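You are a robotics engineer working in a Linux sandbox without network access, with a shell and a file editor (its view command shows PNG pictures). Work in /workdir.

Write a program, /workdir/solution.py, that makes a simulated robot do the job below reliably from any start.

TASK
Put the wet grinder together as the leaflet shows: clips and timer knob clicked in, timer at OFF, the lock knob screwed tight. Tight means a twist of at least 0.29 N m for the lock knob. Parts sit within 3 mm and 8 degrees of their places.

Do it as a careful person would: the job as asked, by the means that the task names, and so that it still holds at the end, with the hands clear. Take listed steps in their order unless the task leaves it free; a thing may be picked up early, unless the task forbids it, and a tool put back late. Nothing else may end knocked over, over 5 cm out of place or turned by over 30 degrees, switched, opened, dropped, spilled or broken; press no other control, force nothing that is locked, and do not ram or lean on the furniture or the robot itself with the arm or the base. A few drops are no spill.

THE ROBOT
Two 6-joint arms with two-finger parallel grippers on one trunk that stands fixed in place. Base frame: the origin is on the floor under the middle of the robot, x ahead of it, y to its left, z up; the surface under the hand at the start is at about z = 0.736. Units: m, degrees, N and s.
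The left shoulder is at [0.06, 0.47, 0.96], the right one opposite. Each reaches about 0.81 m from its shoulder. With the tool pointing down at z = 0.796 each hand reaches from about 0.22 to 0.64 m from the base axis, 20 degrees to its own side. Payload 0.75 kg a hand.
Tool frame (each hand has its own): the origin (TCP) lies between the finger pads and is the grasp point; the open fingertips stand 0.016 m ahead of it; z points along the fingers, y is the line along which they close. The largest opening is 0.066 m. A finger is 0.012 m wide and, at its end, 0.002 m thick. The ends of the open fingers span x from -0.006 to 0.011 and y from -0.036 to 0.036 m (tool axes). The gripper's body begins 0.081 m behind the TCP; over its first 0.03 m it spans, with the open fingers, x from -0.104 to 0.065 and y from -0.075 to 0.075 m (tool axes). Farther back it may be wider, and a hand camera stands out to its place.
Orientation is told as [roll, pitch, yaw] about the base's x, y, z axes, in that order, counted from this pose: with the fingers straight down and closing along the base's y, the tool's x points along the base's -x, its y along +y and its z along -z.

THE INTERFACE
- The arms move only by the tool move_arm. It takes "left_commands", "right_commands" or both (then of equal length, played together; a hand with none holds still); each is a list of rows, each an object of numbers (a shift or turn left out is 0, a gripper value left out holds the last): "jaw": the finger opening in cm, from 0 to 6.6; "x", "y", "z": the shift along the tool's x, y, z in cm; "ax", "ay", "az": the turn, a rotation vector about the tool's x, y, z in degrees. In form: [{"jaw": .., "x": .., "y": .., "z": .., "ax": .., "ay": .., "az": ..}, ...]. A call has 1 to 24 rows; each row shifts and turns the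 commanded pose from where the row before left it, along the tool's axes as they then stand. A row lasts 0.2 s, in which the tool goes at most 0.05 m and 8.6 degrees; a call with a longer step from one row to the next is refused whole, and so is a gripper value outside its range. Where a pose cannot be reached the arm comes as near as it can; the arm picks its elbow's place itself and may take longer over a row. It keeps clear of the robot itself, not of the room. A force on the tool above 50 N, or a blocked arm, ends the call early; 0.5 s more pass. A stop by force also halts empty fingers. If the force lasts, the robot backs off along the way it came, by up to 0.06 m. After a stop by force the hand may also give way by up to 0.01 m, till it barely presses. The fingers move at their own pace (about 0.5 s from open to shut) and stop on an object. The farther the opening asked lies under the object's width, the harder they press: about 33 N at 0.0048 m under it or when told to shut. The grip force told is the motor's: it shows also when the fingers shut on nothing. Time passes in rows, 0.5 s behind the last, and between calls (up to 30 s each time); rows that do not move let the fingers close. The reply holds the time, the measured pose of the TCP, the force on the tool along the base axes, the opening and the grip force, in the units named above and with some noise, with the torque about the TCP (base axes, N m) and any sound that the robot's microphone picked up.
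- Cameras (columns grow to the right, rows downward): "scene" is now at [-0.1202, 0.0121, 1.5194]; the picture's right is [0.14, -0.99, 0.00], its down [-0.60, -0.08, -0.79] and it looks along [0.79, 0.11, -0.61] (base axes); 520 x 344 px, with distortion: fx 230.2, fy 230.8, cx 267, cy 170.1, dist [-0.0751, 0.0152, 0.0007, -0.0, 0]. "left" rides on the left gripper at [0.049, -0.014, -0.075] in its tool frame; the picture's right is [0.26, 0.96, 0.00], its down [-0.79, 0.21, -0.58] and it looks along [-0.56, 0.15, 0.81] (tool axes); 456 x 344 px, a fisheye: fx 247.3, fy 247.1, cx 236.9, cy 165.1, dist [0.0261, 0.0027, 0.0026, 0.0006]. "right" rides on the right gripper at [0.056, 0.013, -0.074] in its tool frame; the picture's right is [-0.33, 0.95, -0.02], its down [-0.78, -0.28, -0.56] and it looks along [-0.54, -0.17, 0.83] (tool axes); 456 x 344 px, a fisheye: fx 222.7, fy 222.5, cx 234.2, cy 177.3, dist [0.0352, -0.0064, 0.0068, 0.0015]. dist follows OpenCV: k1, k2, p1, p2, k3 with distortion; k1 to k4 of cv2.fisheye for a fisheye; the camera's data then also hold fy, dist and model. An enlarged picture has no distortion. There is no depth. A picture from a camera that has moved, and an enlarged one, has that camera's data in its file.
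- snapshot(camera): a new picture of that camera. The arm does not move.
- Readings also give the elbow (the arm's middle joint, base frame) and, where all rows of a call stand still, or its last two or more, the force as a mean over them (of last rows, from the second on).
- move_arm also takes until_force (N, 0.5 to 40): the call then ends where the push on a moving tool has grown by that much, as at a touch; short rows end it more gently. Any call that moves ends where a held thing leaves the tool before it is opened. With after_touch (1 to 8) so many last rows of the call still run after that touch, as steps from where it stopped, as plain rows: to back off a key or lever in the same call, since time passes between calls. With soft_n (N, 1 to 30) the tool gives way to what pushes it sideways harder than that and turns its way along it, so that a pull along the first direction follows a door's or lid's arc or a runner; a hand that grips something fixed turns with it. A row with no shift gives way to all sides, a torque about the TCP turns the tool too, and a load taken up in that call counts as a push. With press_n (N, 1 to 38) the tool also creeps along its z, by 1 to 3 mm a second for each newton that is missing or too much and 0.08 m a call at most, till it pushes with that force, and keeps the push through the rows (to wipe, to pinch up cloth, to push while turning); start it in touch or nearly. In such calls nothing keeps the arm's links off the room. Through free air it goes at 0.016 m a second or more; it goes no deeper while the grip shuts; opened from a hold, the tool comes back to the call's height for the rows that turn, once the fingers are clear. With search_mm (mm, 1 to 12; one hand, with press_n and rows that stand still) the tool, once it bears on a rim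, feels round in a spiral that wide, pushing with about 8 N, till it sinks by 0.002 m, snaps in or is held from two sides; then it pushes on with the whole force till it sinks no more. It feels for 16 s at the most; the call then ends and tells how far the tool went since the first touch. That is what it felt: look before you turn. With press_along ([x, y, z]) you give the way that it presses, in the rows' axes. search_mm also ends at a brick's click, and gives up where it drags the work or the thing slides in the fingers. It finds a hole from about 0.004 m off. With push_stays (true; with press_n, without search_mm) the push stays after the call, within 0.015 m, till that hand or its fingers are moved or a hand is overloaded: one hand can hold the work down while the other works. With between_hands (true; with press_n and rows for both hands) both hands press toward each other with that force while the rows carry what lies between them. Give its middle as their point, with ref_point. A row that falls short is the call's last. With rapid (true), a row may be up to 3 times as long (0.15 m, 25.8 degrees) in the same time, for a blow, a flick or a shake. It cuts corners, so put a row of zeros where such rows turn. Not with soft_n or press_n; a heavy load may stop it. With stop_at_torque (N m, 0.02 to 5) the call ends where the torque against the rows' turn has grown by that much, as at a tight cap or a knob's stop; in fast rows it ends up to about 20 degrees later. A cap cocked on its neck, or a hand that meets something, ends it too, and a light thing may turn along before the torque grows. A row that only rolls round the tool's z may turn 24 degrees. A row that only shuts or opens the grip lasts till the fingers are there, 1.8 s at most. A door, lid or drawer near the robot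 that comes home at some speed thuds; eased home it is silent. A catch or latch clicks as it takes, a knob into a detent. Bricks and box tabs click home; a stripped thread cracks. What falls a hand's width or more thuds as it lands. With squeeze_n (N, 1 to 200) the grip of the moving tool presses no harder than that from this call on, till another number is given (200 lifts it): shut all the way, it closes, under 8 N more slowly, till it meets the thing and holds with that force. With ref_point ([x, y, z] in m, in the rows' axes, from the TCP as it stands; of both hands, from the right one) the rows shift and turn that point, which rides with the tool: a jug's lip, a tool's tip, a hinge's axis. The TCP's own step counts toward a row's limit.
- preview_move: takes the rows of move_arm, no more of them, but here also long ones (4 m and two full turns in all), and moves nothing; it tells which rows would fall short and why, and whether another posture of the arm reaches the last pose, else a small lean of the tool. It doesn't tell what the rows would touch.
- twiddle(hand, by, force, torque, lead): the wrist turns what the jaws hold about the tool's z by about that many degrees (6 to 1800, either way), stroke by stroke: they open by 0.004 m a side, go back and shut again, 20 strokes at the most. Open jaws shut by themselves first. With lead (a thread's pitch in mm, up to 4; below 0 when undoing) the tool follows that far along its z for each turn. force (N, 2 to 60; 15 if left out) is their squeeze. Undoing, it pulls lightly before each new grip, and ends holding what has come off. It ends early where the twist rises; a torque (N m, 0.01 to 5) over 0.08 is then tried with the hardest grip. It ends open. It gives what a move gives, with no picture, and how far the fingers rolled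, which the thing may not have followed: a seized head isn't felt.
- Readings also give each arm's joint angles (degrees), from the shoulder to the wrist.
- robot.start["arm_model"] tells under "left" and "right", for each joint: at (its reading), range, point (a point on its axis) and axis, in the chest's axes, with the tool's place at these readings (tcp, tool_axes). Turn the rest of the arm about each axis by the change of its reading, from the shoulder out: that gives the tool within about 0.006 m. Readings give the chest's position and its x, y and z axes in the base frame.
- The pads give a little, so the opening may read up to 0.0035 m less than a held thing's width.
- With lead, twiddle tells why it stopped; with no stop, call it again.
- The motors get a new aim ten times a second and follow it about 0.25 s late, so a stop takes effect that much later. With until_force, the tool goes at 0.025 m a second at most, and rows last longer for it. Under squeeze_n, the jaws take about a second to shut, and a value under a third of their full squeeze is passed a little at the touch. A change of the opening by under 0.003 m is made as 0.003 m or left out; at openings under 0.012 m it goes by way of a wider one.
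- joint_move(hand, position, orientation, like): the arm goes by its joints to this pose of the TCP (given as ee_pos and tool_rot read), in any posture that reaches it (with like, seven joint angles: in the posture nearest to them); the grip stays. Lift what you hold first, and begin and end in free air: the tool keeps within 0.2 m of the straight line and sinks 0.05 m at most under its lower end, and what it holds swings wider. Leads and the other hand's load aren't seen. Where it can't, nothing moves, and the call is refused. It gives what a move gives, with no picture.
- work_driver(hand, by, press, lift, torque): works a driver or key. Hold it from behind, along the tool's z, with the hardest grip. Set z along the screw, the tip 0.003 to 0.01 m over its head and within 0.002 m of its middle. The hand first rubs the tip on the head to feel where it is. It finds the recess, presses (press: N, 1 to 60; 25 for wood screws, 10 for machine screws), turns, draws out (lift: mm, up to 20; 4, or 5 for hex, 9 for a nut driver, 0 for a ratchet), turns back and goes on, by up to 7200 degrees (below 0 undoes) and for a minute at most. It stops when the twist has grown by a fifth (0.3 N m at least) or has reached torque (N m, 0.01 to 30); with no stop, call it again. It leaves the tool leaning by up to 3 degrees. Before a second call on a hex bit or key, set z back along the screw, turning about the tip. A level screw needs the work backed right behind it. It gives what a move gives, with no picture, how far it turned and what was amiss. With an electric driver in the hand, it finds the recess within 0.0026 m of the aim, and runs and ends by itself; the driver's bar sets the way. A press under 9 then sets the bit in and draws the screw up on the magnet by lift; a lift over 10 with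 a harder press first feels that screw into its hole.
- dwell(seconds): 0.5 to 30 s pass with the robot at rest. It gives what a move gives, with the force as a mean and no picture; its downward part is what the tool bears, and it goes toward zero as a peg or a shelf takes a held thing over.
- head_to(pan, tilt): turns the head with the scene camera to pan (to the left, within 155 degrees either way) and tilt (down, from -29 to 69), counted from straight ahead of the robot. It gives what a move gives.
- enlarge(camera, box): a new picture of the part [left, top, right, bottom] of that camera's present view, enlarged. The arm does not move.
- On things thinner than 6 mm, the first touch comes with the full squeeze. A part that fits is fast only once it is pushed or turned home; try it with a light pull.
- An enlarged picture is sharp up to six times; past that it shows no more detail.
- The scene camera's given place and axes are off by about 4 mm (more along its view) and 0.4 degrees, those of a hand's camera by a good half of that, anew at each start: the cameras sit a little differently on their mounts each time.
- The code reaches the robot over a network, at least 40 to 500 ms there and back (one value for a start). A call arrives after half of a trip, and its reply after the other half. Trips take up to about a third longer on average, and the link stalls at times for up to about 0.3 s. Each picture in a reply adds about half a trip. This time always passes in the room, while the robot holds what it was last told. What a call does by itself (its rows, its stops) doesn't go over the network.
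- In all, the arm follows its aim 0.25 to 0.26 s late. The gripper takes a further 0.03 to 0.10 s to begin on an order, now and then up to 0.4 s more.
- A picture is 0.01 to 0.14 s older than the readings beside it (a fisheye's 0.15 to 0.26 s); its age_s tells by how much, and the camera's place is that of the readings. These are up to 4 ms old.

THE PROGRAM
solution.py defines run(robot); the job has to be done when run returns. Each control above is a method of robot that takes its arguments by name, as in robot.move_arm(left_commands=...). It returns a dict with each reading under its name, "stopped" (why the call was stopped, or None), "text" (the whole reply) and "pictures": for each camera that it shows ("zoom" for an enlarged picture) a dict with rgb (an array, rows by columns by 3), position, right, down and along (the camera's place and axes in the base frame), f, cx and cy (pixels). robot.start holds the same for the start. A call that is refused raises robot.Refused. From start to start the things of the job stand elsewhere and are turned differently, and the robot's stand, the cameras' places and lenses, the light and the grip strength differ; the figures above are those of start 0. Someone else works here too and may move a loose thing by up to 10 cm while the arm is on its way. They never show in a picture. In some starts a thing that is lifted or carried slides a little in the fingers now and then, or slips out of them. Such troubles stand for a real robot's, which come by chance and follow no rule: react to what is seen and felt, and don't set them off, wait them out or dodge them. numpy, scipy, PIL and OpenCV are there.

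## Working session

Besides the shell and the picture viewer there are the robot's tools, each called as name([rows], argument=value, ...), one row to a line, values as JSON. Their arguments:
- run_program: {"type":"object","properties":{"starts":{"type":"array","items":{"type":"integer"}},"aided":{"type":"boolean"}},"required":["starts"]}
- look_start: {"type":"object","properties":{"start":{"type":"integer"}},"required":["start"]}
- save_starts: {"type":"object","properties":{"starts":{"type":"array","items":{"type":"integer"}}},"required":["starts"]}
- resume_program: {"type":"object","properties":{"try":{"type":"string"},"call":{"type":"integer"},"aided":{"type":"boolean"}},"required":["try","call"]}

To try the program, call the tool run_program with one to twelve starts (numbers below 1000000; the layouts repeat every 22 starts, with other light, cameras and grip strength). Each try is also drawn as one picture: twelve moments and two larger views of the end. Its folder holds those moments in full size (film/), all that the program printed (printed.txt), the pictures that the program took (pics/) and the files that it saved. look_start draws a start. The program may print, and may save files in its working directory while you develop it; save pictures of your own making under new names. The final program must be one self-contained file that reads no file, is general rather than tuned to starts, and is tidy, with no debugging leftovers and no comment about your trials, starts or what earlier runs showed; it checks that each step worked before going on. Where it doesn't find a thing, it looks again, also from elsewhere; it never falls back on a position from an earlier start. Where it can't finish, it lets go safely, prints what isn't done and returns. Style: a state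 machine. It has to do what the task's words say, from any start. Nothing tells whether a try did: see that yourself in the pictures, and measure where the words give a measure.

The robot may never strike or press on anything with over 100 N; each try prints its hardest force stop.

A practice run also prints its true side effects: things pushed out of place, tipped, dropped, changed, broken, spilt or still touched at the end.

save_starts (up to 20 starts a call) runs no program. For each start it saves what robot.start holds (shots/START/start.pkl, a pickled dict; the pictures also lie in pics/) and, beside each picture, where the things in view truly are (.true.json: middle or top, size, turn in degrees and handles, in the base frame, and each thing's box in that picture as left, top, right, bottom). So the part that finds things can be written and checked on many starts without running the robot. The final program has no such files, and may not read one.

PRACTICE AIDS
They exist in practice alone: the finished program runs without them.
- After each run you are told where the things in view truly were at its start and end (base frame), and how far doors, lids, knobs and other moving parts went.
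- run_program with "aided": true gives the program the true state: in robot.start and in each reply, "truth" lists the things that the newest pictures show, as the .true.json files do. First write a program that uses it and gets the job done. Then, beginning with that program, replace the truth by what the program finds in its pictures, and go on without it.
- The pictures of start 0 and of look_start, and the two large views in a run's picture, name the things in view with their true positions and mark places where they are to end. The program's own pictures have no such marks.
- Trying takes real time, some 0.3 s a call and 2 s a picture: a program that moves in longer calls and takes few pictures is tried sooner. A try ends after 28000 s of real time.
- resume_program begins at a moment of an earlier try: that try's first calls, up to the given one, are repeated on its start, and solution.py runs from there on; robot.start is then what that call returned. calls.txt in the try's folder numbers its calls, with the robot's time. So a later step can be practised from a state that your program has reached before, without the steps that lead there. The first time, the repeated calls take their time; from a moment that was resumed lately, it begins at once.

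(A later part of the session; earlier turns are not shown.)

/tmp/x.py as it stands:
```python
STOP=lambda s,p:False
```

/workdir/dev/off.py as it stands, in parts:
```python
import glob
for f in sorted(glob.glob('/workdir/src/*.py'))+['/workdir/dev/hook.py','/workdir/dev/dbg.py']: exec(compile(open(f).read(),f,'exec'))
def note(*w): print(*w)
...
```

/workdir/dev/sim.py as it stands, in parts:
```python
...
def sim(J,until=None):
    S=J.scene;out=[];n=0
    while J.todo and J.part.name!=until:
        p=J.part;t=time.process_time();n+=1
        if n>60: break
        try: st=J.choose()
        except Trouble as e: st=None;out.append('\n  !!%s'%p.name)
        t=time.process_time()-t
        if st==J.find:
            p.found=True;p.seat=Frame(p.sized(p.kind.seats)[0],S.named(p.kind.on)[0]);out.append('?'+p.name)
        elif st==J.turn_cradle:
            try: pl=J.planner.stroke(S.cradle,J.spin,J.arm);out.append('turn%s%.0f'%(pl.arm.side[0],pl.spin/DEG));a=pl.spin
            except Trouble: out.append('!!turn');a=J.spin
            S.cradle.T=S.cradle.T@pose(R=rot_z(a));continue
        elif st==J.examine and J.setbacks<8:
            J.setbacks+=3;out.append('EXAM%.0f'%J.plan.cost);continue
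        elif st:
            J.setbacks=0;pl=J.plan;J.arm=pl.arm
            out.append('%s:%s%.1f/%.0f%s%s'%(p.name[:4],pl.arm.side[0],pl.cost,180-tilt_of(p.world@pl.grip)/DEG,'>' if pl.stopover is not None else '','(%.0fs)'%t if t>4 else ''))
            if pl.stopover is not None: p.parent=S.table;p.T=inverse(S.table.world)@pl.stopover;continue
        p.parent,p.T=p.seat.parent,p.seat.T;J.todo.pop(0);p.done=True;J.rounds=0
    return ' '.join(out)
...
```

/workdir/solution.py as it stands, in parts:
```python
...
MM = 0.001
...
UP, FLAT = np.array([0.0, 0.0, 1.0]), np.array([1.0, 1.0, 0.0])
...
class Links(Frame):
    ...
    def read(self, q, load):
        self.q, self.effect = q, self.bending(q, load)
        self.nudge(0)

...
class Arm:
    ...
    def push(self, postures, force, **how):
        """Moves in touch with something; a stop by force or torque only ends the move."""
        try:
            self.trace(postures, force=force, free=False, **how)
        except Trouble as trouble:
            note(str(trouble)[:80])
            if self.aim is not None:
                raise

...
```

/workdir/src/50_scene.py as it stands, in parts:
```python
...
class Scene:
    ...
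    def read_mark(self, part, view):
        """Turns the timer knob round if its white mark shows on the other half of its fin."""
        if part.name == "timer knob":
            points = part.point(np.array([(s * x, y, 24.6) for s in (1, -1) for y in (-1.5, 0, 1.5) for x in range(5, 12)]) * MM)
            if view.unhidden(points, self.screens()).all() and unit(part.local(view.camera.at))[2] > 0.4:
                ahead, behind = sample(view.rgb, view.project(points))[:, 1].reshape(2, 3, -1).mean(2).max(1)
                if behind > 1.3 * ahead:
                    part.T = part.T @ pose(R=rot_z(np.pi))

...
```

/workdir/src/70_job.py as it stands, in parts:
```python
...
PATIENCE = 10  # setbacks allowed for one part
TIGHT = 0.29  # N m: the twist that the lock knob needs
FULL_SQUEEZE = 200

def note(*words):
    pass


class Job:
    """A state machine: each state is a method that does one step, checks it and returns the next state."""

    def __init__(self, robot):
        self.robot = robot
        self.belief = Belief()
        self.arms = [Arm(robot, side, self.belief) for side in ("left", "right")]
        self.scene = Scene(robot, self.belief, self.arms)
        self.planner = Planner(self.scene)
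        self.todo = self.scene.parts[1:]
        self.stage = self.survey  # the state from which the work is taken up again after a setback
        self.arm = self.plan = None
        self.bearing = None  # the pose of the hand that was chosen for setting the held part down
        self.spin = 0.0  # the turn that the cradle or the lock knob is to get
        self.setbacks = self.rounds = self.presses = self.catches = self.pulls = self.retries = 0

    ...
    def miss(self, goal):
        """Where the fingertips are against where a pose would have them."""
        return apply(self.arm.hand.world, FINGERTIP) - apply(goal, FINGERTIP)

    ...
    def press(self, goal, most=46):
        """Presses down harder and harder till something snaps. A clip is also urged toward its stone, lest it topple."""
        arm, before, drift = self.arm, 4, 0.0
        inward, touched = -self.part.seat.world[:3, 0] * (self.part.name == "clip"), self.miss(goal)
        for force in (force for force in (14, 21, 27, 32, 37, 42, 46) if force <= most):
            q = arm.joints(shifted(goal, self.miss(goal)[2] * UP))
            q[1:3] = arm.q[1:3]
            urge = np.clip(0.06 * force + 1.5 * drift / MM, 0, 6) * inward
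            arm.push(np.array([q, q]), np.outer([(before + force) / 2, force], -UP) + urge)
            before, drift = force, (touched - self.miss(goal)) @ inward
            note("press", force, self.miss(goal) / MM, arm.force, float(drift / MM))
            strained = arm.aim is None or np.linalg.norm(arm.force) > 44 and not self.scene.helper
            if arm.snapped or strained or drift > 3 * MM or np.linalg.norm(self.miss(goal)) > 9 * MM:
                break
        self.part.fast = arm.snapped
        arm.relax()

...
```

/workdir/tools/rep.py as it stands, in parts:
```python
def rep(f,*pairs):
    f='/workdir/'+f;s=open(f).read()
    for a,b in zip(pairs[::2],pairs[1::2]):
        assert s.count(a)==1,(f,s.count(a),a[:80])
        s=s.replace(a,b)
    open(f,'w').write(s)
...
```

```bash
cd /workdir && grep -H " found " runs/076*/log.txt | sed 's/lock knob/lock/; s/timer knob/timer/' | awk '{print $6,$4,$5,$1}' | sort -n -r | head -6; grep -H " found " runs/076*/log.txt | sed 's/lock knob/lock/; s/timer knob/timer/' | awk '{print $5,$4,$6,$1,$7,$8,$9}' | sort -n | head -12; sed -n '/^570 /,/^625 /p' runs/076_start108/log.txt | cut -c1-150; sed -n '/^227 /,/^286 /p' runs/076_start113/log.txt | cut -c1-150
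```

```text
0.111 sleeve 0.463 runs/076_start111/log.txt:12
0.026 stone 0.653 runs/076_start111/log.txt:10
0.0 wiper 0.809 runs/076_start113/log.txt:12
0.0 wiper 0.783 runs/076_start110/log.txt:11
0.0 wiper 0.759 runs/076_start113/log.txt:12
0.0 wiper 0.755 runs/076_start111/log.txt:11
0.463 sleeve 0.111 runs/076_start111/log.txt:12 [0.732, 0.171, 0.77]
0.477 stone 0.0 runs/076_start109/log.txt:12 [0.381, -0.243, 0.78]
0.511 stone -0.018 runs/076_start113/log.txt:12 [0.503, -0.137, 0.776]
0.527 stone 0.0 runs/076_start108/log.txt:14 [0.572, -0.216, 0.774]
0.53 sleeve 0.0 runs/076_start109/log.txt:12 [0.405, 0.311, 0.762]
0.544 sleeve 0.0 runs/076_start112/log.txt:11 [0.497, 0.42, 0.745]
0.552 sleeve 0.0 runs/076_start108/log.txt:14 [0.548, 0.387, 0.747]
0.557 sleeve 0.0 runs/076_start108/log.txt:130 [0.553, 0.393, 0.746]
0.561 stone -0.035 runs/076_start112/log.txt:9 [0.561, -0.314, 0.773]
0.564 stone 0.0 runs/076_start110/log.txt:9 [0.544, -0.284, 0.777]
0.579 stone 0.0 runs/076_start112/log.txt:9 [0.56, -0.181, 0.773]
0.581 stone 0.0 runs/076_start113/log.txt:10 [0.51, -0.244, 0.776]
570 1079s   look 11 crad:0.59/309 slee:0.33/10 lock:0.71/204 
570 1079s screw -40.0 0.65 0.29 30.4 -0.044
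570 1079s == tick_off lock knob cpu 152 mem 485
570 1079s == choose cover cpu 152 mem 485
570 1079s plan cover left 1.6 45.5 False 0.0
570 1079s == pick cover cpu 153 mem 485
574 1090s   look 1 cove:0.68/475 
577 1094s at grip [0.5, -0.0, 1.1]
578 1096s width 51.5 52.7
579 1098s == carry cover cpu 153 mem 485
581 1105s == align cover cpu 153 mem 485
582 1105s   look 7 base:0.89/145 crad:0.47/99 ston:0.35/50 
583 1105s   look 1 cove:0.58/334 
583 1105s align [2.0, 1.3, -3.9, 0.2, -0.4, 0.1] [1.1, -0.3, -1.1, -0.0, 0.3, -0.4]
586 1110s == insert cover cpu 155 mem 485
587 1112s insert 0 [0.793, 0.041, 0.187] [-0.5, 2.8, 8.8]
587 1112s == release cover cpu 155 mem 485
588 1113s the left arm was stopped: stopped in row 2 (left hand): the force on the tool pa
592 1117s   look 4 cove:0.63/358 
592 1117s seated cover True [-0.462, 0.116, 0.134, -0.326, -0.09, -0.14]
592 1117s == choose cover cpu 155 mem 485
592 1117s == tick_off cover cpu 155 mem 485
592 1117s == choose timer knob cpu 155 mem 485
592 1117s plan timer knob right 0.31 15.1 False 0.0
592 1117s == pick timer knob cpu 156 mem 485
596 1126s   look 1 time:0.10/193 
596 1126s   look 1 time:0.14/193 
596 1126s TROUBLE the timer knob is not where it was
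596 1126s == recover timer knob cpu 157 mem 485
600 1133s   look 5 base:0.90/144 
600 1133s == choose timer knob cpu 157 mem 485
600 1133s == find timer knob cpu 157 mem 485
601 1133s   look 5 base:0.91/144 
603 1133s found timer knob 0.692 0.0 [0.506, -0.291, 0.747]
603 1133s == choose timer knob cpu 158 mem 485
603 1133s plan timer knob right 0.9 20.0 False 0.0
603 1133s == pick timer knob cpu 159 mem 485
606 1142s   look 1 time:0.67/154 
607 1144s at grip [0.452, 0.015, -0.061]
608 1145s width 10.2 10.3
609 1147s == carry timer knob cpu 159 mem 485
610 1150s == align timer knob cpu 159 mem 485
611 1150s   look 4 base:0.92/101 time:0.65/112 
611 1150s align [0.8, -0.8, -1.2, 0.1, -1.5, -1.3] [-0.1, 0.3, 0.3, 0.5, -1.7, -1.2]
614 1154s == insert timer knob cpu 160 mem 485
615 1155s insert 0 [0.408, 0.175, -0.652] [-1.8, 1.0, 13.3]
616 1156s press 14 [0.409, 0.039, -0.651] [2.5, 2.8, 9.3] 0.0
617 1158s press 21 [0.5, -0.3, -0.9] [4.0, 10.2, 17.3] 0.0
618 1159s press 27 [0.5, -0.2, -1.3] [4.4, 4.6, 19.0] 0.0
619 1160s SOUND ['heard: snap']
619 1160s press 32 [0.5, -0.1, -1.8] [9.3, 10.4, 19.3] 0.0
620 1161s == release timer knob cpu 160 mem 485
624 1165s   look 4 base:0.93/82 time:0.72/139 
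624 1165s seated timer knob True [0.1, -0.7, 0.1, 0.3, 0.1, 2.5]
624 1165s == choose timer knob cpu 160 mem 485
624 1165s == click timer knob cpu 160 mem 485
624 1165s == tick_off timer knob cpu 160 mem 485
624 1165s == verify - cpu 160 mem 485
628 1173s   look 6 base:0.97/128 
629 1173s   look 1  
629 1173s in seat cover 0.734 0.531 0.211
629 1173s == finish - cpu 161 mem 485
227 473s   look 8 base:0.76/236 crad:0.63/455 clip:0.66/62 
227 473s seated clip True [1.5, -0.4, 0.3, 0.3, -0.0, 4.6]
227 473s == choose clip cpu 82 mem 485
227 473s == click clip cpu 82 mem 485
227 473s == turn_cradle clip cpu 82 mem 485
227 473s stroke right -30.0 -30.0 31.3
229 478s   look 5 base:0.37/66 crad:0.75/569 
231 482s at grip [0.7, 1.0, 0.8]
232 484s width 23.5 24.7
236 489s   look 6 base:0.26/100 crad:0.67/557 ston:0.35/141 
236 489s turned -30.4
236 489s == choose clip cpu 84 mem 485
236 489s == click clip cpu 84 mem 485
240 499s press 14 [-0.5, -1.5, -0.5] [3.9, 5.9, 10.7] 0.856
241 500s press 21 [-1.2, -1.4, -0.7] [11.8, 15.8, 20.0] 1.2
242 501s press 27 [-1.3, -1.9, -0.7] [4.2, 5.8, 19.7] 1.6
243 502s press 32 [-1.4, -2.3, -0.7] [7.4, 11.0, 24.5] 2.0
246 505s   look 7 base:0.81/280 crad:0.61/441 clip:0.60/94 
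246 505s clicked False False [1.7, 0.4, 0.9, 0.5, -0.2, 2.6]
246 505s == choose clip cpu 84 mem 485
246 505s == find clip cpu 84 mem 485
249 512s   look 5 base:0.78/178 crad:0.50/241 ston:0.27/82 
251 512s   look 1 clip:0.79/133 
251 512s in seat clip 0.787 0.402 0.053
251 512s == choose clip cpu 86 mem 485
251 512s == click clip cpu 86 mem 485
251 512s == steady_cradle clip cpu 86 mem 485
251 512s == turn_cradle clip cpu 86 mem 485
251 512s stroke right 34.9 34.9 31.5
253 520s   look 5 base:0.26/99 crad:0.68/581 ston:0.34/187 
256 525s at grip [-0.9, 0.2, -1.5]
257 526s width 23.8 24.7
261 531s   look 5 base:0.47/66 crad:0.60/587 ston:0.36/120 
261 531s turned 6.3
261 531s == choose clip cpu 87 mem 485
261 531s == click clip cpu 87 mem 485
261 531s == steady_cradle clip cpu 87 mem 485
265 541s   look 8 base:0.70/141 crad:0.70/631 ston:0.32/139 ston:0.12/296 clip:0.56/47 
269 548s == click clip cpu 88 mem 485
271 554s   look 9 base:0.52/15 crad:0.59/731 clip:0.78/77 
276 563s press 14 [-1.2, -1.1, -0.9] [9.0, 10.3, 11.3] 1.1
277 564s press 21 [-1.5, -1.2, -1.3] [13.9, 15.1, 20.0] 1.3
278 565s press 27 [-3.4, -1.2, -1.4] [15.9, 17.8, 22.3] 1.3
279 566s press 32 [-4.7, -1.3, -1.5] [2.3, 3.3, 19.6] 1.5
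280 568s press 37 [-5.5, -1.7, -1.7] [21.3, 24.5, 30.5] 1.9
281 569s SOUND ['heard: snap']
281 569s the right arm was stopped: stopped in row 2 (right hand): the force on the tool 
281 569s press 42 [-7.9, -1.3, -1.8] [-9.7, -10.9, -3.1] 1.6
285 573s   look 9 base:0.92/17 crad:0.62/614 clip:0.73/74 
285 573s clicked True True [1.5, 0.7, 2.2, 0.3, 0.6, -0.2]
290 582s   look 9 base:0.71/114 crad:0.68/710 clip:0.62/35 
290 582s == tick_off clip cpu 90 mem 485
290 582s == choose clip cpu 90 mem 485
290 582s plan clip right 10.5 19.8 True 0.0
290 582s == pick clip cpu 95 mem 485
294 597s   look 3 clip:0.65/110 
296 601s at grip [-0.5, 1.3, 0.5]
297 602s width 23.5 24.4
298 604s == carry clip cpu 96 mem 485
298 604s == set_aside clip cpu 96 mem 485
301 611s   look 3 base:0.96/78 clip:0.64/100 
301 611s   look 3 base:0.96/78 clip:0.67/100 
306 618s   look 3 base:0.93/91 clip:0.69/110 
308 621s   look 8 base:0.88/156 crad:0.74/278 ston:0.24/69 ston:0.34/54 clip:0.66/65 
308 621s == choose clip cpu 97 mem 485
308 621s == find clip cpu 97 mem 485
312 630s   look 6 base:0.80/178 crad:0.59/259 
314 630s found clip 0.678 0.0 [0.341, -0.049, 0.821]
314 630s == choose clip cpu 100 mem 485
314 630s plan clip left 3.8 62.0 False -75.0
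314 630s == turn_cradle clip cpu 100 mem 485
314 630s stroke left -75.0 -75.0 10.0
316 639s   look 9 base:0.45/69 crad:0.70/778 ston:0.39/205 
320 646s at grip [-1.1, -0.7, -0.6]
321 647s width 23.8 24.7
325 653s   look 8 base:0.31/73 crad:0.75/818 ston:0.31/315 ston:0.28/204 
325 653s turned -73.5
325 653s == choose clip cpu 102 mem 485
325 653s plan clip left 2.2 62.0 False 0.0
325 653s == pick clip cpu 102 mem 485
328 662s   look 5 base:0.73/156 clip:0.76/69 
331 667s at grip [0.7, -1.0, 1.1]
332 668s width 23.5 24.4
333 670s == carry clip cpu 103 mem 485
335 679s == align clip cpu 103 mem 485
336 679s   look 9 base:0.54/115 crad:0.56/342 ston:0.37/148 ston:0.19/149 clip:0.80/38 
337 679s   look 5 base:0.95/65 crad:0.55/204 ston:-0.00/424 clip:0.75/77 
337 679s align [4.0, 1.5, -30.5, 0.0, 0.4, 0.1] [-0.711, -0.324, -0.478, -0.286, 0.337, 0.195]
339 683s   look 8 base:0.65/98 crad:0.61/398 ston:0.18/183 clip:0.85/38 
340 683s   look 5 base:0.94/44 crad:0.51/26 ston:0.01/153 clip:0.86/76 
340 683s align [0.642, -0.886, 0.041, 0.464, 0.887, 0.133] [-0.8, -1.0, -0.3, -0.8, 0.7, -0.1]
343 689s == insert clip cpu 106 mem 485
344 691s insert 0 [0.4, -2.8, 1.0] [4.6, -8.1, 11.1]
345 693s snug 1 1.0 [-0.7, -1.4, 1.5] [18.9, -23.9, -0.3]
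345 693s == release clip cpu 106 mem 485
346 693s   look 8 base:0.49/50 crad:0.62/366 clip:0.80/38 
347 693s   look 4 crad:0.21/46 clip:0.84/76 
351 699s   look 9 base:0.53/116 crad:0.66/444 ston:0.39/198 clip:0.81/73 
351 699s seated clip True [-0.7, -0.1, 1.7, 0.1, -0.5, 2.1]
351 699s == choose clip cpu 108 mem 485
351 699s == click clip cpu 108 mem 485
351 699s == turn_cradle clip cpu 108 mem 485
351 699s stroke left 60.0 60.0 9.7
353 706s   look 9 base:0.29/73 crad:0.73/790 ston:0.34/347 ston:0.31/203 clip:0.65/48 
354 709s at grip [0.1, -0.1, 1.7]
355 710s width 23.8 24.7
359 716s   look 11 base:0.24/73 crad:0.74/793 clip:0.60/48 
359 716s turned -14.4
359 716s == choose clip cpu 110 mem 485
359 716s == click clip cpu 110 mem 485
362 726s press 14 [-0.2, 0.3, -3.7] [6.5, -7.7, 12.4] 0.089
363 728s press 21 [-1.9, 1.3, -4.0] [8.7, -7.7, 17.5] 0.383
364 729s press 27 [-3.0, 1.5, -4.1] [11.9, -10.7, 22.9] 0.188
365 730s press 32 [-3.6, 1.6, -4.3] [13.3, -12.8, 28.9] 0.106
368 733s   look 9 base:0.84/271 crad:0.66/510 clip:0.72/83 wipe:0.39/11 
368 733s clicked False True [-0.8, -0.6, 1.8, -0.6, -0.7, 3.3]
368 733s == choose clip cpu 111 mem 485
368 733s == click clip cpu 111 mem 485
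368 733s == steady_cradle clip cpu 111 mem 485
368 733s == turn_cradle clip cpu 111 mem 485
368 733s stroke left 21.7 21.7 9.2
370 738s   look 10 base:0.36/77 crad:0.63/802 ston:0.30/172 clip:0.68/87 
372 742s at grip [-0.033, 0.124, -0.178]
373 744s width 23.8 24.7
377 748s   look 10 base:0.30/71 crad:0.68/802 ston:0.28/167 clip:0.71/83 
377 748s turned 8.0
377 748s == choose clip cpu 113 mem 485
377 748s == click clip cpu 113 mem 485
377 748s == steady_cradle clip cpu 113 mem 485
381 759s   look 8 base:0.66/145 crad:0.75/583 ston:0.11/275 ston:0.38/143 clip:0.67/44 
385 766s == click clip cpu 114 mem 485
387 771s   look 6 base:0.83/14 crad:0.64/409 clip:0.63/91 
390 776s press 14 [-0.2, -0.4, -1.5] [0.4, -0.3, 8.1] 0.135
391 777s SOUND ['heard: snap']
391 777s press 21 [-0.1, -0.1, -2.9] [14.4, -11.5, 18.5] 0.486
394 780s   look 6 base:0.84/15 crad:0.67/389 clip:0.65/76 
394 780s clicked True True [-0.5, 0.8, 2.3, -0.5, -3.2, 1.5]
399 789s   look 8 base:0.67/133 crad:0.76/550 clip:0.74/40 
399 789s == tick_off clip cpu 115 mem 485
399 789s == choose wiper cpu 115 mem 485
399 789s plan wiper right 1.4 24.8 False 0.0
399 789s == pick wiper cpu 118 mem 485
401 798s   look 2 wipe:0.78/282 
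402 800s at grip [-0.4, 1.3, -0.3]
403 801s width 18.8 19.6
404 803s == carry wiper cpu 119 mem 485
406 811s == align wiper cpu 119 mem 485
407 811s   look 12 base:0.78/53 crad:0.66/404 wipe:0.66/528 
407 811s align [2.0, 2.5, -29.8, -0.3, 2.8, 0.8] [0.4, -0.1, 0.0, 0.3, -2.9, 0.2]
409 814s   look 11 base:0.80/59 crad:0.68/542 clip:0.27/20 wipe:0.66/462 wipe:0.11/32 
409 814s align [0.1, -0.7, -0.5, -0.6, -1.3, -0.5] [0.3, -0.2, 0.3, -0.3, -2.1, -0.1]
412 822s == insert wiper cpu 122 mem 485
413 824s insert 0 [0.9, 1.7, 7.7] [6.0, 16.1, 18.1]
414 825s == align wiper cpu 122 mem 485
415 825s   look 12 base:0.84/53 crad:0.71/492 wipe:0.65/471 wipe:0.21/34 
415 825s align [-0.5, 1.1, -1.9, -0.3, -0.4, -1.3] [0.3, -0.1, 0.4, -0.4, -2.1, -0.3]
418 834s == insert wiper cpu 123 mem 485
419 836s insert 0 [-0.1, -0.3, -3.3] [0.9, 3.3, 5.0]
420 838s insert 0 [0.5, -1.3, -2.0] [-7.6, -18.3, 3.2]
420 838s == release wiper cpu 123 mem 485
421 838s   look 8 base:0.95/72 crad:0.60/204 wipe:0.47/218 
425 843s   look 13 base:0.50/110 crad:0.71/659 clip:0.36/20 wipe:0.69/191 
425 843s seated wiper True [-0.5, -1.0, -0.0, -0.1, 0.0, 0.9]
425 843s == choose wiper cpu 124 mem 485
425 843s == tick_off wiper cpu 124 mem 485
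425 843s == choose wiper cpu 125 mem 485
425 843s plan wiper right 2.6 35.0 False 30.0
425 843s == turn_cradle wiper cpu 126 mem 485
425 843s stroke right 30.0 30.0 25.2
427 850s   look 9 base:0.43/67 crad:0.66/545 ston:0.39/166 
429 854s at grip [0.252, -0.655, 0.247]
430 855s width 23.8 24.7
434 860s   look 10 base:0.36/67 coll:0.15/11 crad:0.69/554 ston:0.38/269 ston:0.33/165 
434 860s turned 35.7
434 860s == choose wiper cpu 128 mem 485
434 860s plan wiper right 1.3 35.0 False 0.0
434 860s == pick wiper cpu 129 mem 485
436 869s   look 1 wipe:0.79/214 
437 871s at grip [-0.1, 0.1, 1.4]
438 872s width 18.8 19.6
439 874s == carry wiper cpu 130 mem 485
441 882s == align wiper cpu 130 mem 485
442 882s   look 8 base:0.47/97 crad:0.71/124 wipe:0.75/170 
442 882s align [-1.3, 1.0, -33.2, -0.5, -0.1, -0.4] [-0.452, -0.026, -0.268, -0.565, 0.146, 0.052]
444 885s   look 8 base:0.54/98 crad:0.59/438 ston:0.38/114 wipe:0.68/154 
444 885s align [0.9, 0.5, 0.7, -0.5, 0.5, -0.2] [-0.382, 0.009, -0.57, -0.654, -0.483, 0.016]
444 885s == insert wiper cpu 132 mem 485
445 888s insert 0 [0.3, -1.4, -5.2] [3.2, 4.2, 5.4]
446 890s insert 0 [0.2, -0.7, -3.1] [8.8, 14.6, 10.7]
446 890s == release wiper cpu 132 mem 485
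447 890s   look 8 base:0.48/112 crad:0.33/576 wipe:0.47/63 
448 890s   look 8 base:0.71/175 crad:0.36/148 ston:0.37/76 clip:0.24/20 
448 890s   look 8 base:0.47/112 crad:0.33/582 wipe:0.47/62 
452 898s   look 8 base:0.51/97 crad:0.59/379 ston:0.39/120 wipe:0.74/151 
452 898s seated wiper True [0.211, 0.199, -0.027, -0.14, 0.066, -0.289]
452 898s == choose wiper cpu 135 mem 485
452 898s == tick_off wiper cpu 135 mem 485
452 898s == choose sleeve cpu 135 mem 485
452 898s == turn_cradle sleeve cpu 135 mem 485
452 898s stroke right -35.4 -35.4 25.0
454 904s   look 10 base:0.36/66 crad:0.69/470 
456 908s at grip [-0.2, 0.2, -1.2]
457 909s width 23.5 24.7
461 914s   look 10 base:0.38/65 crad:0.63/470 ston:0.27/253 
461 914s turned -1.3
461 914s == choose sleeve cpu 137 mem 485
461 914s plan sleeve left 0.141 15.0 False 0.0
461 914s == pick sleeve cpu 139 mem 485
465 927s   look 2 slee:0.75/112 
466 930s at grip [0.4, 0.9, 2.2]
467 931s width 19.6 20.6
468 932s == carry sleeve cpu 139 mem 485
469 938s == align sleeve cpu 139 mem 485
470 938s   look 14 base:0.35/62 crad:0.67/412 ston:0.33/211 wipe:0.38/9 slee:0.60/104 
470 938s align [-1.1, 0.1, -4.6, -1.0, -1.2, 0.5] [-0.5, 0.1, 0.2, 0.1, 1.5, 0.0]
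472 941s == insert sleeve cpu 140 mem 485
473 944s insert 0 [0.5, 0.3, -7.5] [4.9, -6.6, 6.8]
474 946s insert 0 [1.4, -0.6, -0.8] [11.9, -13.8, 16.1]
474 946s == release sleeve cpu 140 mem 485
478 950s   look 14 base:0.56/55 crad:0.67/562 ston:0.26/198 ston:0.38/165 slee:0.56/70 
478 950s   look 14 base:0.56/56 crad:0.68/561 ston:0.26/196 ston:0.38/165 slee:0.58/83 
478 950s seated sleeve True [1.9, -0.2, -0.0, -0.1, 0.1, 0.1]
478 950s == choose sleeve cpu 143 mem 485
478 950s == tick_off sleeve cpu 143 mem 485
478 950s == choose washer cpu 143 mem 485
478 950s plan washer right 0.892 24.9 False 0.0
478 950s == pick washer cpu 143 mem 485
482 962s   look 4 base:0.63/113 wash:0.89/136 
484 966s at grip [0.2, 0.2, 2.2]
485 967s width 31.1 31.8
486 969s == carry washer cpu 143 mem 485
487 974s == align washer cpu 144 mem 485
488 974s   look 11 base:0.63/45 crad:0.62/286 ston:0.15/117 wash:0.81/126 
488 974s align [-0.2, -1.0, -1.4, -1.0, 0.1, -0.3] [-0.1, -0.3, 0.1, -0.5, -0.9, 0.1]
489 977s == insert washer cpu 145 mem 485
490 979s insert 0 [1.2, 0.3, -1.6] [5.3, 6.2, 10.1]
490 979s == release washer cpu 145 mem 485
494 984s   look 10 base:0.52/47 crad:0.61/294 ston:0.12/111 wash:0.78/124 
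494 984s seated washer True [0.259, -0.843, -0.045, 0.286, 0.12, 0.24]
494 984s == choose washer cpu 146 mem 485
494 984s == tick_off washer cpu 146 mem 485
494 984s == choose lock knob cpu 146 mem 485
494 984s plan lock knob right 1.0 25.0 False 0.0
494 984s == pick lock knob cpu 146 mem 485
497 992s   look 6 base:0.78/58 wash:0.38/10 lock:0.78/203 cove:0.34/76 
501 998s at grip [-1.8, -1.1, -0.9]
502 1000s width 37.8 38.5
503 1002s == carry lock knob cpu 147 mem 485
505 1009s == align lock knob cpu 147 mem 485
506 1009s   look 10 base:0.60/18 crad:0.73/358 ston:0.25/99 lock:0.56/217 
506 1009s align [1.1, 2.4, -0.1, -1.2, 0.2, -0.4] [-0.4, -0.1, -1.0, -0.1, -1.3, 0.0]
510 1018s == start_thread lock knob cpu 148 mem 485
513 1023s   look 10 crad:0.64/588 ston:0.30/189 lock:0.52/217 
513 1023s thread [1.1, -0.0, 5.8, 0.3, -0.2, -0.2]
513 1023s == release lock knob cpu 149 mem 485
517 1028s   look 9 crad:0.63/317 ston:0.31/142 ston:0.39/167 lock:0.74/207 
517 1028s seated lock knob True [0.6, -0.2, 5.4, 0.1, 0.1, -0.2]
517 1028s == choose lock knob cpu 149 mem 485
517 1028s == screw lock knob cpu 149 mem 485
522 1042s   look 8 crad:0.58/98 lock:0.80/213 
524 1046s at grip [-0.1, -1.7, 1.2]
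525 1047s width 38.1 38.5
528 1055s   look 8 crad:0.70/320 ston:0.37/108 lock:0.63/222 
528 1055s screw -150.0 -0.003 0.291 18 5.9
531 1064s at grip [0.6, -2.7, 2.2]
532 1065s width 38.1 38.5
535 1072s   look 8 crad:0.70/346 lock:0.64/222 
535 1072s screw -150.0 -0.021 0.29 18 5.5
537 1080s at grip [-0.565, -0.591, -0.532]
538 1082s width 38.6 38.5
541 1089s   look 9 crad:0.67/361 ston:0.18/29 lock:0.63/221 
541 1089s screw -150.0 -0.03 0.28 18 4.9
543 1097s at grip [0.2, -2.3, 0.8]
544 1099s width 38.4 38.5
547 1106s   look 9 crad:0.66/382 ston:0.35/64 lock:0.63/222 
547 1106s screw -150.0 0.02 0.29 18 4.2
549 1114s at grip [0.3, -1.5, 0.9]
550 1115s width 38.1 38.5
553 1123s   look 9 crad:0.68/374 ston:0.38/46 lock:0.66/222 
553 1123s screw -150.0 0.04 0.291 18 3.8
555 1131s at grip [0.9, -1.0, 2.8]
556 1132s width 38.4 38.5
559 1140s   look 9 crad:0.67/364 ston:0.39/35 lock:0.63/222 
559 1140s screw -150.0 -0.031 0.29 18 3.3
562 1149s at grip [-0.3, 1.1, -1.7]
563 1150s width 38.6 38.5
566 1158s   look 9 crad:0.66/387 ston:0.35/102 ston:0.18/66 lock:0.67/221 
566 1158s screw -150.0 -0.01 0.285 18 2.9
568 1166s at grip [0.1, -0.3, 1.6]
569 1168s width 38.1 38.5
572 1175s   look 9 crad:0.66/378 ston:0.26/55 lock:0.66/221 
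572 1175s screw -150.0 -0.035 0.28 18 2.4
574 1183s at grip [-0.7, -1.1, -1.2]
575 1185s width 38.4 38.5
578 1192s   look 9 crad:0.66/391 ston:0.21/78 lock:0.65/223 
578 1192s screw -150.0 -0.03 0.275 18 1.5
580 1200s at grip [-0.5, 0.3, -1.5]
581 1201s width 38.6 38.5
584 1209s   look 9 crad:0.66/390 ston:0.21/76 lock:0.66/222 
584 1209s screw -150.0 -0.015 0.27 18 1.2
586 1217s at grip [0.601, 0.099, -0.43]
587 1218s width 38.1 38.5
590 1226s   look 9 crad:0.68/381 ston:0.21/67 lock:0.68/222 
590 1226s screw -150.0 -0.03 0.265 18 0.895
592 1232s at grip [0.1, 1.6, -0.7]
593 1233s width 38.6 38.5
596 1238s   look 9 crad:0.64/379 ston:0.07/79 lock:0.59/224 
596 1238s screw -75.0 -0.005 0.26 18 0.651
598 1244s at grip [-1.0, 1.6, -1.4]
599 1246s width 38.6 38.5
602 1251s   look 10 crad:0.67/423 ston:0.19/84 slee:0.19/10 lock:0.59/206 
602 1251s screw -75.0 0.02 0.265 18 0.299
604 1257s at grip [-1.2, 0.5, -0.1]
605 1259s width 38.1 38.5
608 1264s   look 10 crad:0.68/422 ston:0.10/78 lock:0.58/204 
608 1264s screw -75.0 -0.035 0.26 18 0.228
610 1270s at grip [-0.055, -0.307, 0.092]
611 1271s width 38.6 38.5
614 1276s   look 10 crad:0.67/381 ston:0.09/87 slee:0.25/11 lock:0.58/204 
614 1276s screw -75.0 0.02 0.265 18 0.137
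616 1282s at grip [-1.0, 1.0, -0.3]
617 1284s width 38.4 38.5
620 1289s   look 10 crad:0.69/417 ston:0.13/76 slee:0.29/10 lock:0.59/204 
620 1289s screw -75.0 0.225 0.265 23.4 0.115
621 1293s at grip [0.7, 1.5, 1.5]
622 1295s width 38.1 38.5
625 1299s   look 10 crad:0.64/376 ston:0.14/78 slee:0.30/11 lock:0.55/204 
625 1299s screw -40.0 0.125 0.265 30.4 -0.015
627 1304s at grip [0.4, 0.4, 1.1]
628 1306s width 37.8 38.5
631 1309s   look 10 crad:0.65/376 ston:0.16/79 slee:0.28/11 lock:0.55/204 
631 1309s screw -40.0 0.715 0.265 39.5 0.002
631 1309s == tick_off lock knob cpu 166 mem 485
631 1309s == choose cover cpu 166 mem 485
631 1309s plan cover left 1.0 35.3 False 0.0
631 1309s == pick cover cpu 166 mem 485
634 1319s   look 1 cove:0.65/470 
638 1325s at grip [-1.9, 0.1, -1.6]
639 1327s width 52.1 53.3
640 1329s == carry cover cpu 167 mem 485
642 1337s == align cover cpu 167 mem 485
643 1337s   look 7 base:0.87/146 crad:0.53/97 ston:0.29/48 ston:0.14/47 
644 1337s   look 1 cove:0.56/400 
644 1337s align [2.4, 2.1, -3.7, 0.0, -0.5, 0.9] [0.1, -0.1, -1.0, 0.3, -0.0, -0.2]
647 1343s == insert cover cpu 169 mem 485
648 1345s insert 0 [-0.2, 1.2, -7.9] [2.9, -4.2, 6.4]
649 1347s insert 0 [0.15, 0.468, -0.049] [2.0, -2.8, 16.8]
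649 1347s == release cover cpu 169 mem 485
653 1351s   look 5 ston:0.13/12 cove:0.65/341 
653 1351s seated cover True [-1.0, 0.5, 0.1, -0.3, -0.3, 0.2]
653 1351s == choose cover cpu 169 mem 485
653 1351s == tick_off cover cpu 169 mem 485
653 1351s == choose timer knob cpu 169 mem 485
653 1351s plan timer knob right 0.405 15.0 False 0.0
653 1351s == pick timer knob cpu 170 mem 485
657 1361s   look 1 time:0.70/193 
659 1365s at grip [-1.2, 0.4, -1.4]
660 1366s width 10.1 10.4
661 1368s == carry timer knob cpu 170 mem 485
662 1373s == align timer knob cpu 171 mem 485
663 1373s   look 3 base:0.89/136 time:0.64/149 
663 1373s align [0.6, -1.7, -1.6, 0.2, -2.0, 2.0] [-1.2, -0.0, 0.0, 0.9, 1.8, 1.7]
666 1377s == insert timer knob cpu 171 mem 485
667 1379s insert 0 [-0.7, 1.3, 5.5] [-3.3, 0.7, 19.4]
669 1382s insert 1 [-0.576, 0.242, 0.604] [0.0, 2.0, 9.2]
670 1383s press 14 [-0.587, -0.216, 0.573] [-2.0, -3.6, 3.7] 0.0
671 1384s press 21 [-0.15, -0.388, 0.298] [8.1, 23.0, 14.4] 0.0
672 1386s press 27 [-0.161, -0.392, 0.396] [3.0, 3.0, 12.7] 0.0
673 1387s press 32 [-0.16, -0.492, 0.199] [10.6, 23.3, 22.5] 0.0
674 1388s SOUND ['heard: snap']
674 1388s press 37 [0.39, -0.487, -0.693] [12.0, 22.9, 22.9] 0.0
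675 1390s == release timer knob cpu 171 mem 485
679 1394s   look 3 base:0.89/161 time:0.73/192 
679 1394s seated timer knob True [-0.3, -0.1, -0.7, -0.3, 0.1, 1.4]
679 1394s == choose timer knob cpu 171 mem 485
679 1394s == click timer knob cpu 171 mem 485
679 1394s == tick_off timer knob cpu 171 mem 485
679 1394s == verify - cpu 171 mem 485
682 1400s   look 6 base:0.97/129 
683 1400s   look 1  
683 1400s in seat cover 0.737 0.592 0.222
683 1400s == finish - cpu 172 mem 485
```

```bash
cd /workdir && PYTHONPATH=tools python - <<'EOF'
from rep import rep
rep('src/70_job.py',
'''        """Presses down harder and harder till something snaps. A clip is also urged toward its stone, lest it topple."""
        arm, before, drift = self.arm, 4, 0.0
''','''        """Presses down harder and harder till something snaps.

        The hand works against its own sliding, and urges a clip toward its stone so that it does not topple.
        """
        arm, before, slid = self.arm, 4, np.zeros(3)
''',
'''            urge = np.clip(0.06 * force + 1.5 * drift / MM, 0, 6) * inward
''','''            urge = 0.07 * force * inward - np.clip(1.5 * slid / MM, -5, 5)
''',
'''            before, drift = force, (touched - self.miss(goal)) @ inward
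            note("press", force, self.miss(goal) / MM, arm.force, float(drift / MM))
''','''            before, slid = force, (self.miss(goal) - touched) * FLAT
            note("press", force, self.miss(goal) / MM, arm.force, slid / MM, float(slid @ inward / MM))
''',
'''drift > 3 * MM or''','''slid @ inward < -3 * MM or''')
EOF
cat > tools/build.py <<'EOF'
import glob,sys,re,ast
s=''.join(open(f).read() for f in sorted(glob.glob('/workdir/src/*.py')))
if len(sys.argv)==1:
    s=s.replace('def note(*words):\n    pass\n\n\n','')
    s=s.replace('except Trouble as trouble:\n            note(','except Trouble:\n            note(')
    s=re.sub(r'(?m)^ *note\(.*\n','',s)
    s=re.sub(r'(?m) +$','',s)
    assert 'note(' not in s
for f in sys.argv[1:]: s+='\n\n'+open(f).read()
open('/workdir/solution.py','w').write(s)
compile(s,'solution.py','exec');print(len(s.splitlines()),'lines, longest',max(map(len,s.splitlines())))
if len(sys.argv)==1:
    t=ast.parse(s)
    loads={n.id for n in ast.walk(t) if isinstance(n,ast.Name) and isinstance(n.ctx,ast.Load)}|{n.attr for n in ast.walk(t) if isinstance(n,ast.Attribute) and isinstance(n.ctx,ast.Load)}
    for n in ast.walk(t):
        if isinstance(n,(ast.FunctionDef,ast.ClassDef)) and n.name not in loads and n.name not in('run','__init__'): print('unused def',n.name)
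        if isinstance(n,ast.Attribute) and isinstance(n.ctx,ast.Store) and n.attr not in loads: print('unused attr',n.attr)
        if isinstance(n,ast.alias) and (n.asname or n.name) not in loads: print('unused import',n.name)
        if isinstance(n,ast.FunctionDef):
            st={x.id for x in ast.walk(n) if isinstance(x,ast.Name) and isinstance(x.ctx,ast.Store)}|{a.arg for a in n.args.args}
            ld={x.id for x in ast.walk(n) if isinstance(x,ast.Name) and isinstance(x.ctx,ast.Load)}
            if st-ld-{'_','self'}: print('unused local',n.name,st-ld-{'_','self'})
    for n in t.body:
        if isinstance(n,ast.Assign):
            for x in ast.walk(n.targets[0]):
                if isinstance(x,ast.Name) and x.id not in loads: print('unused global',x.id)
EOF
python tools/build.py; sed -n 1,40p solution.py; sed -n 300,332p src/70_job.py; python tools/build.py dev/hook.py dev/dbg.py /tmp/x.py
```

```text
2727 lines, longest 137
unused def wrap
unused local limbs {'eye'}
import contextlib
import copy
import re
from operator import itemgetter

import cv2
import numpy as np
from scipy.spatial import ConvexHull
from scipy.spatial.transform import Rotation

MM = 0.001
DEG = np.pi / 180
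UP, FLAT = np.array([0.0, 0.0, 1.0]), np.array([1.0, 1.0, 0.0])
first = itemgetter(0)


# ---------------------------------------------------------------- poses

def rot_x(a):
    c, s = np.cos(a), np.sin(a)
    return np.array([[1, 0, 0], [0, c, -s], [0, s, c]])


def rot_y(a):
    c, s = np.cos(a), np.sin(a)
    return np.array([[c, 0, s], [0, 1, 0], [-s, 0, c]])


def rot_z(a):
    c, s = np.cos(a), np.sin(a)
    return np.array([[c, -s, 0], [s, c, 0], [0, 0, 1]])


def pose(p=(0, 0, 0), R=None):
    T = np.eye(4)
    T[:3, 3] = p
    if R is not None:
        T[:3, :3] = R
    return T

        if not plan:
            self.setbacks, self.stage = 0, self.choose
            return self.choose
        self.pulls += 1
        self.close_on(plan, gap=2 * PICK_GAP)
        arm, before = self.arm, base.at
        self.tow(plan, shift)
        arm.set_jaw(plan.width + 2 * PICK_GAP)
        self.jolt()
        arm.slide(shifted(arm.hand.world, 0.02 * UP - 0.07 * arm.hand.world[:3, 2]), 25 * MM)
        if not self.look(base):
            raise Trouble("the base has not followed the hand")
        self.pulls += 3 * (np.linalg.norm(base.at - before) < 10 * MM)
        return self.pull_base

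    def tow(self, plan, shift):
        """Draws the base step by step; where it lags behind, harder and with a little lift."""
        arm, base, reach, extra = self.arm, self.scene.base, 25 * MM, np.zeros(3)
        for k in range(7):
            step = shift * min(1, reach / np.linalg.norm(shift))
            before, way = arm.tip(arm.hand.world), self.planner.towing(arm, step)
            if len(way) < 4:
                return
            arm.push(way, 12 * unit(step) + extra + max(extra @ unit(step), 0) * UP, gentle=True)
            note("force", arm.force, arm.q / DEG)
            arm.relax()
            after, lost = arm.tip(arm.hand.world), arm.width < plan.width - 5 * MM
            moved, lag = (after - before) * FLAT, (arm.tip(arm.pose_at(way[-1])) - after) * FLAT
            reach, extra = 25 * MM + np.linalg.norm(moved), np.clip(extra + 0.35 * lag / MM, -6, 6)
            base.T = shifted(base.T, moved / (1 + lost))
            self.belief.loosen(base, spread([4, 4, 0] + lost * np.abs(moved) / (3 * MM), (0, 0, 4)))
            self.look(base)
            note("pulled", arm.side, step / MM, moved / MM, extra, yaw_of(base.world) / DEG)
2848 lines, longest 320
```

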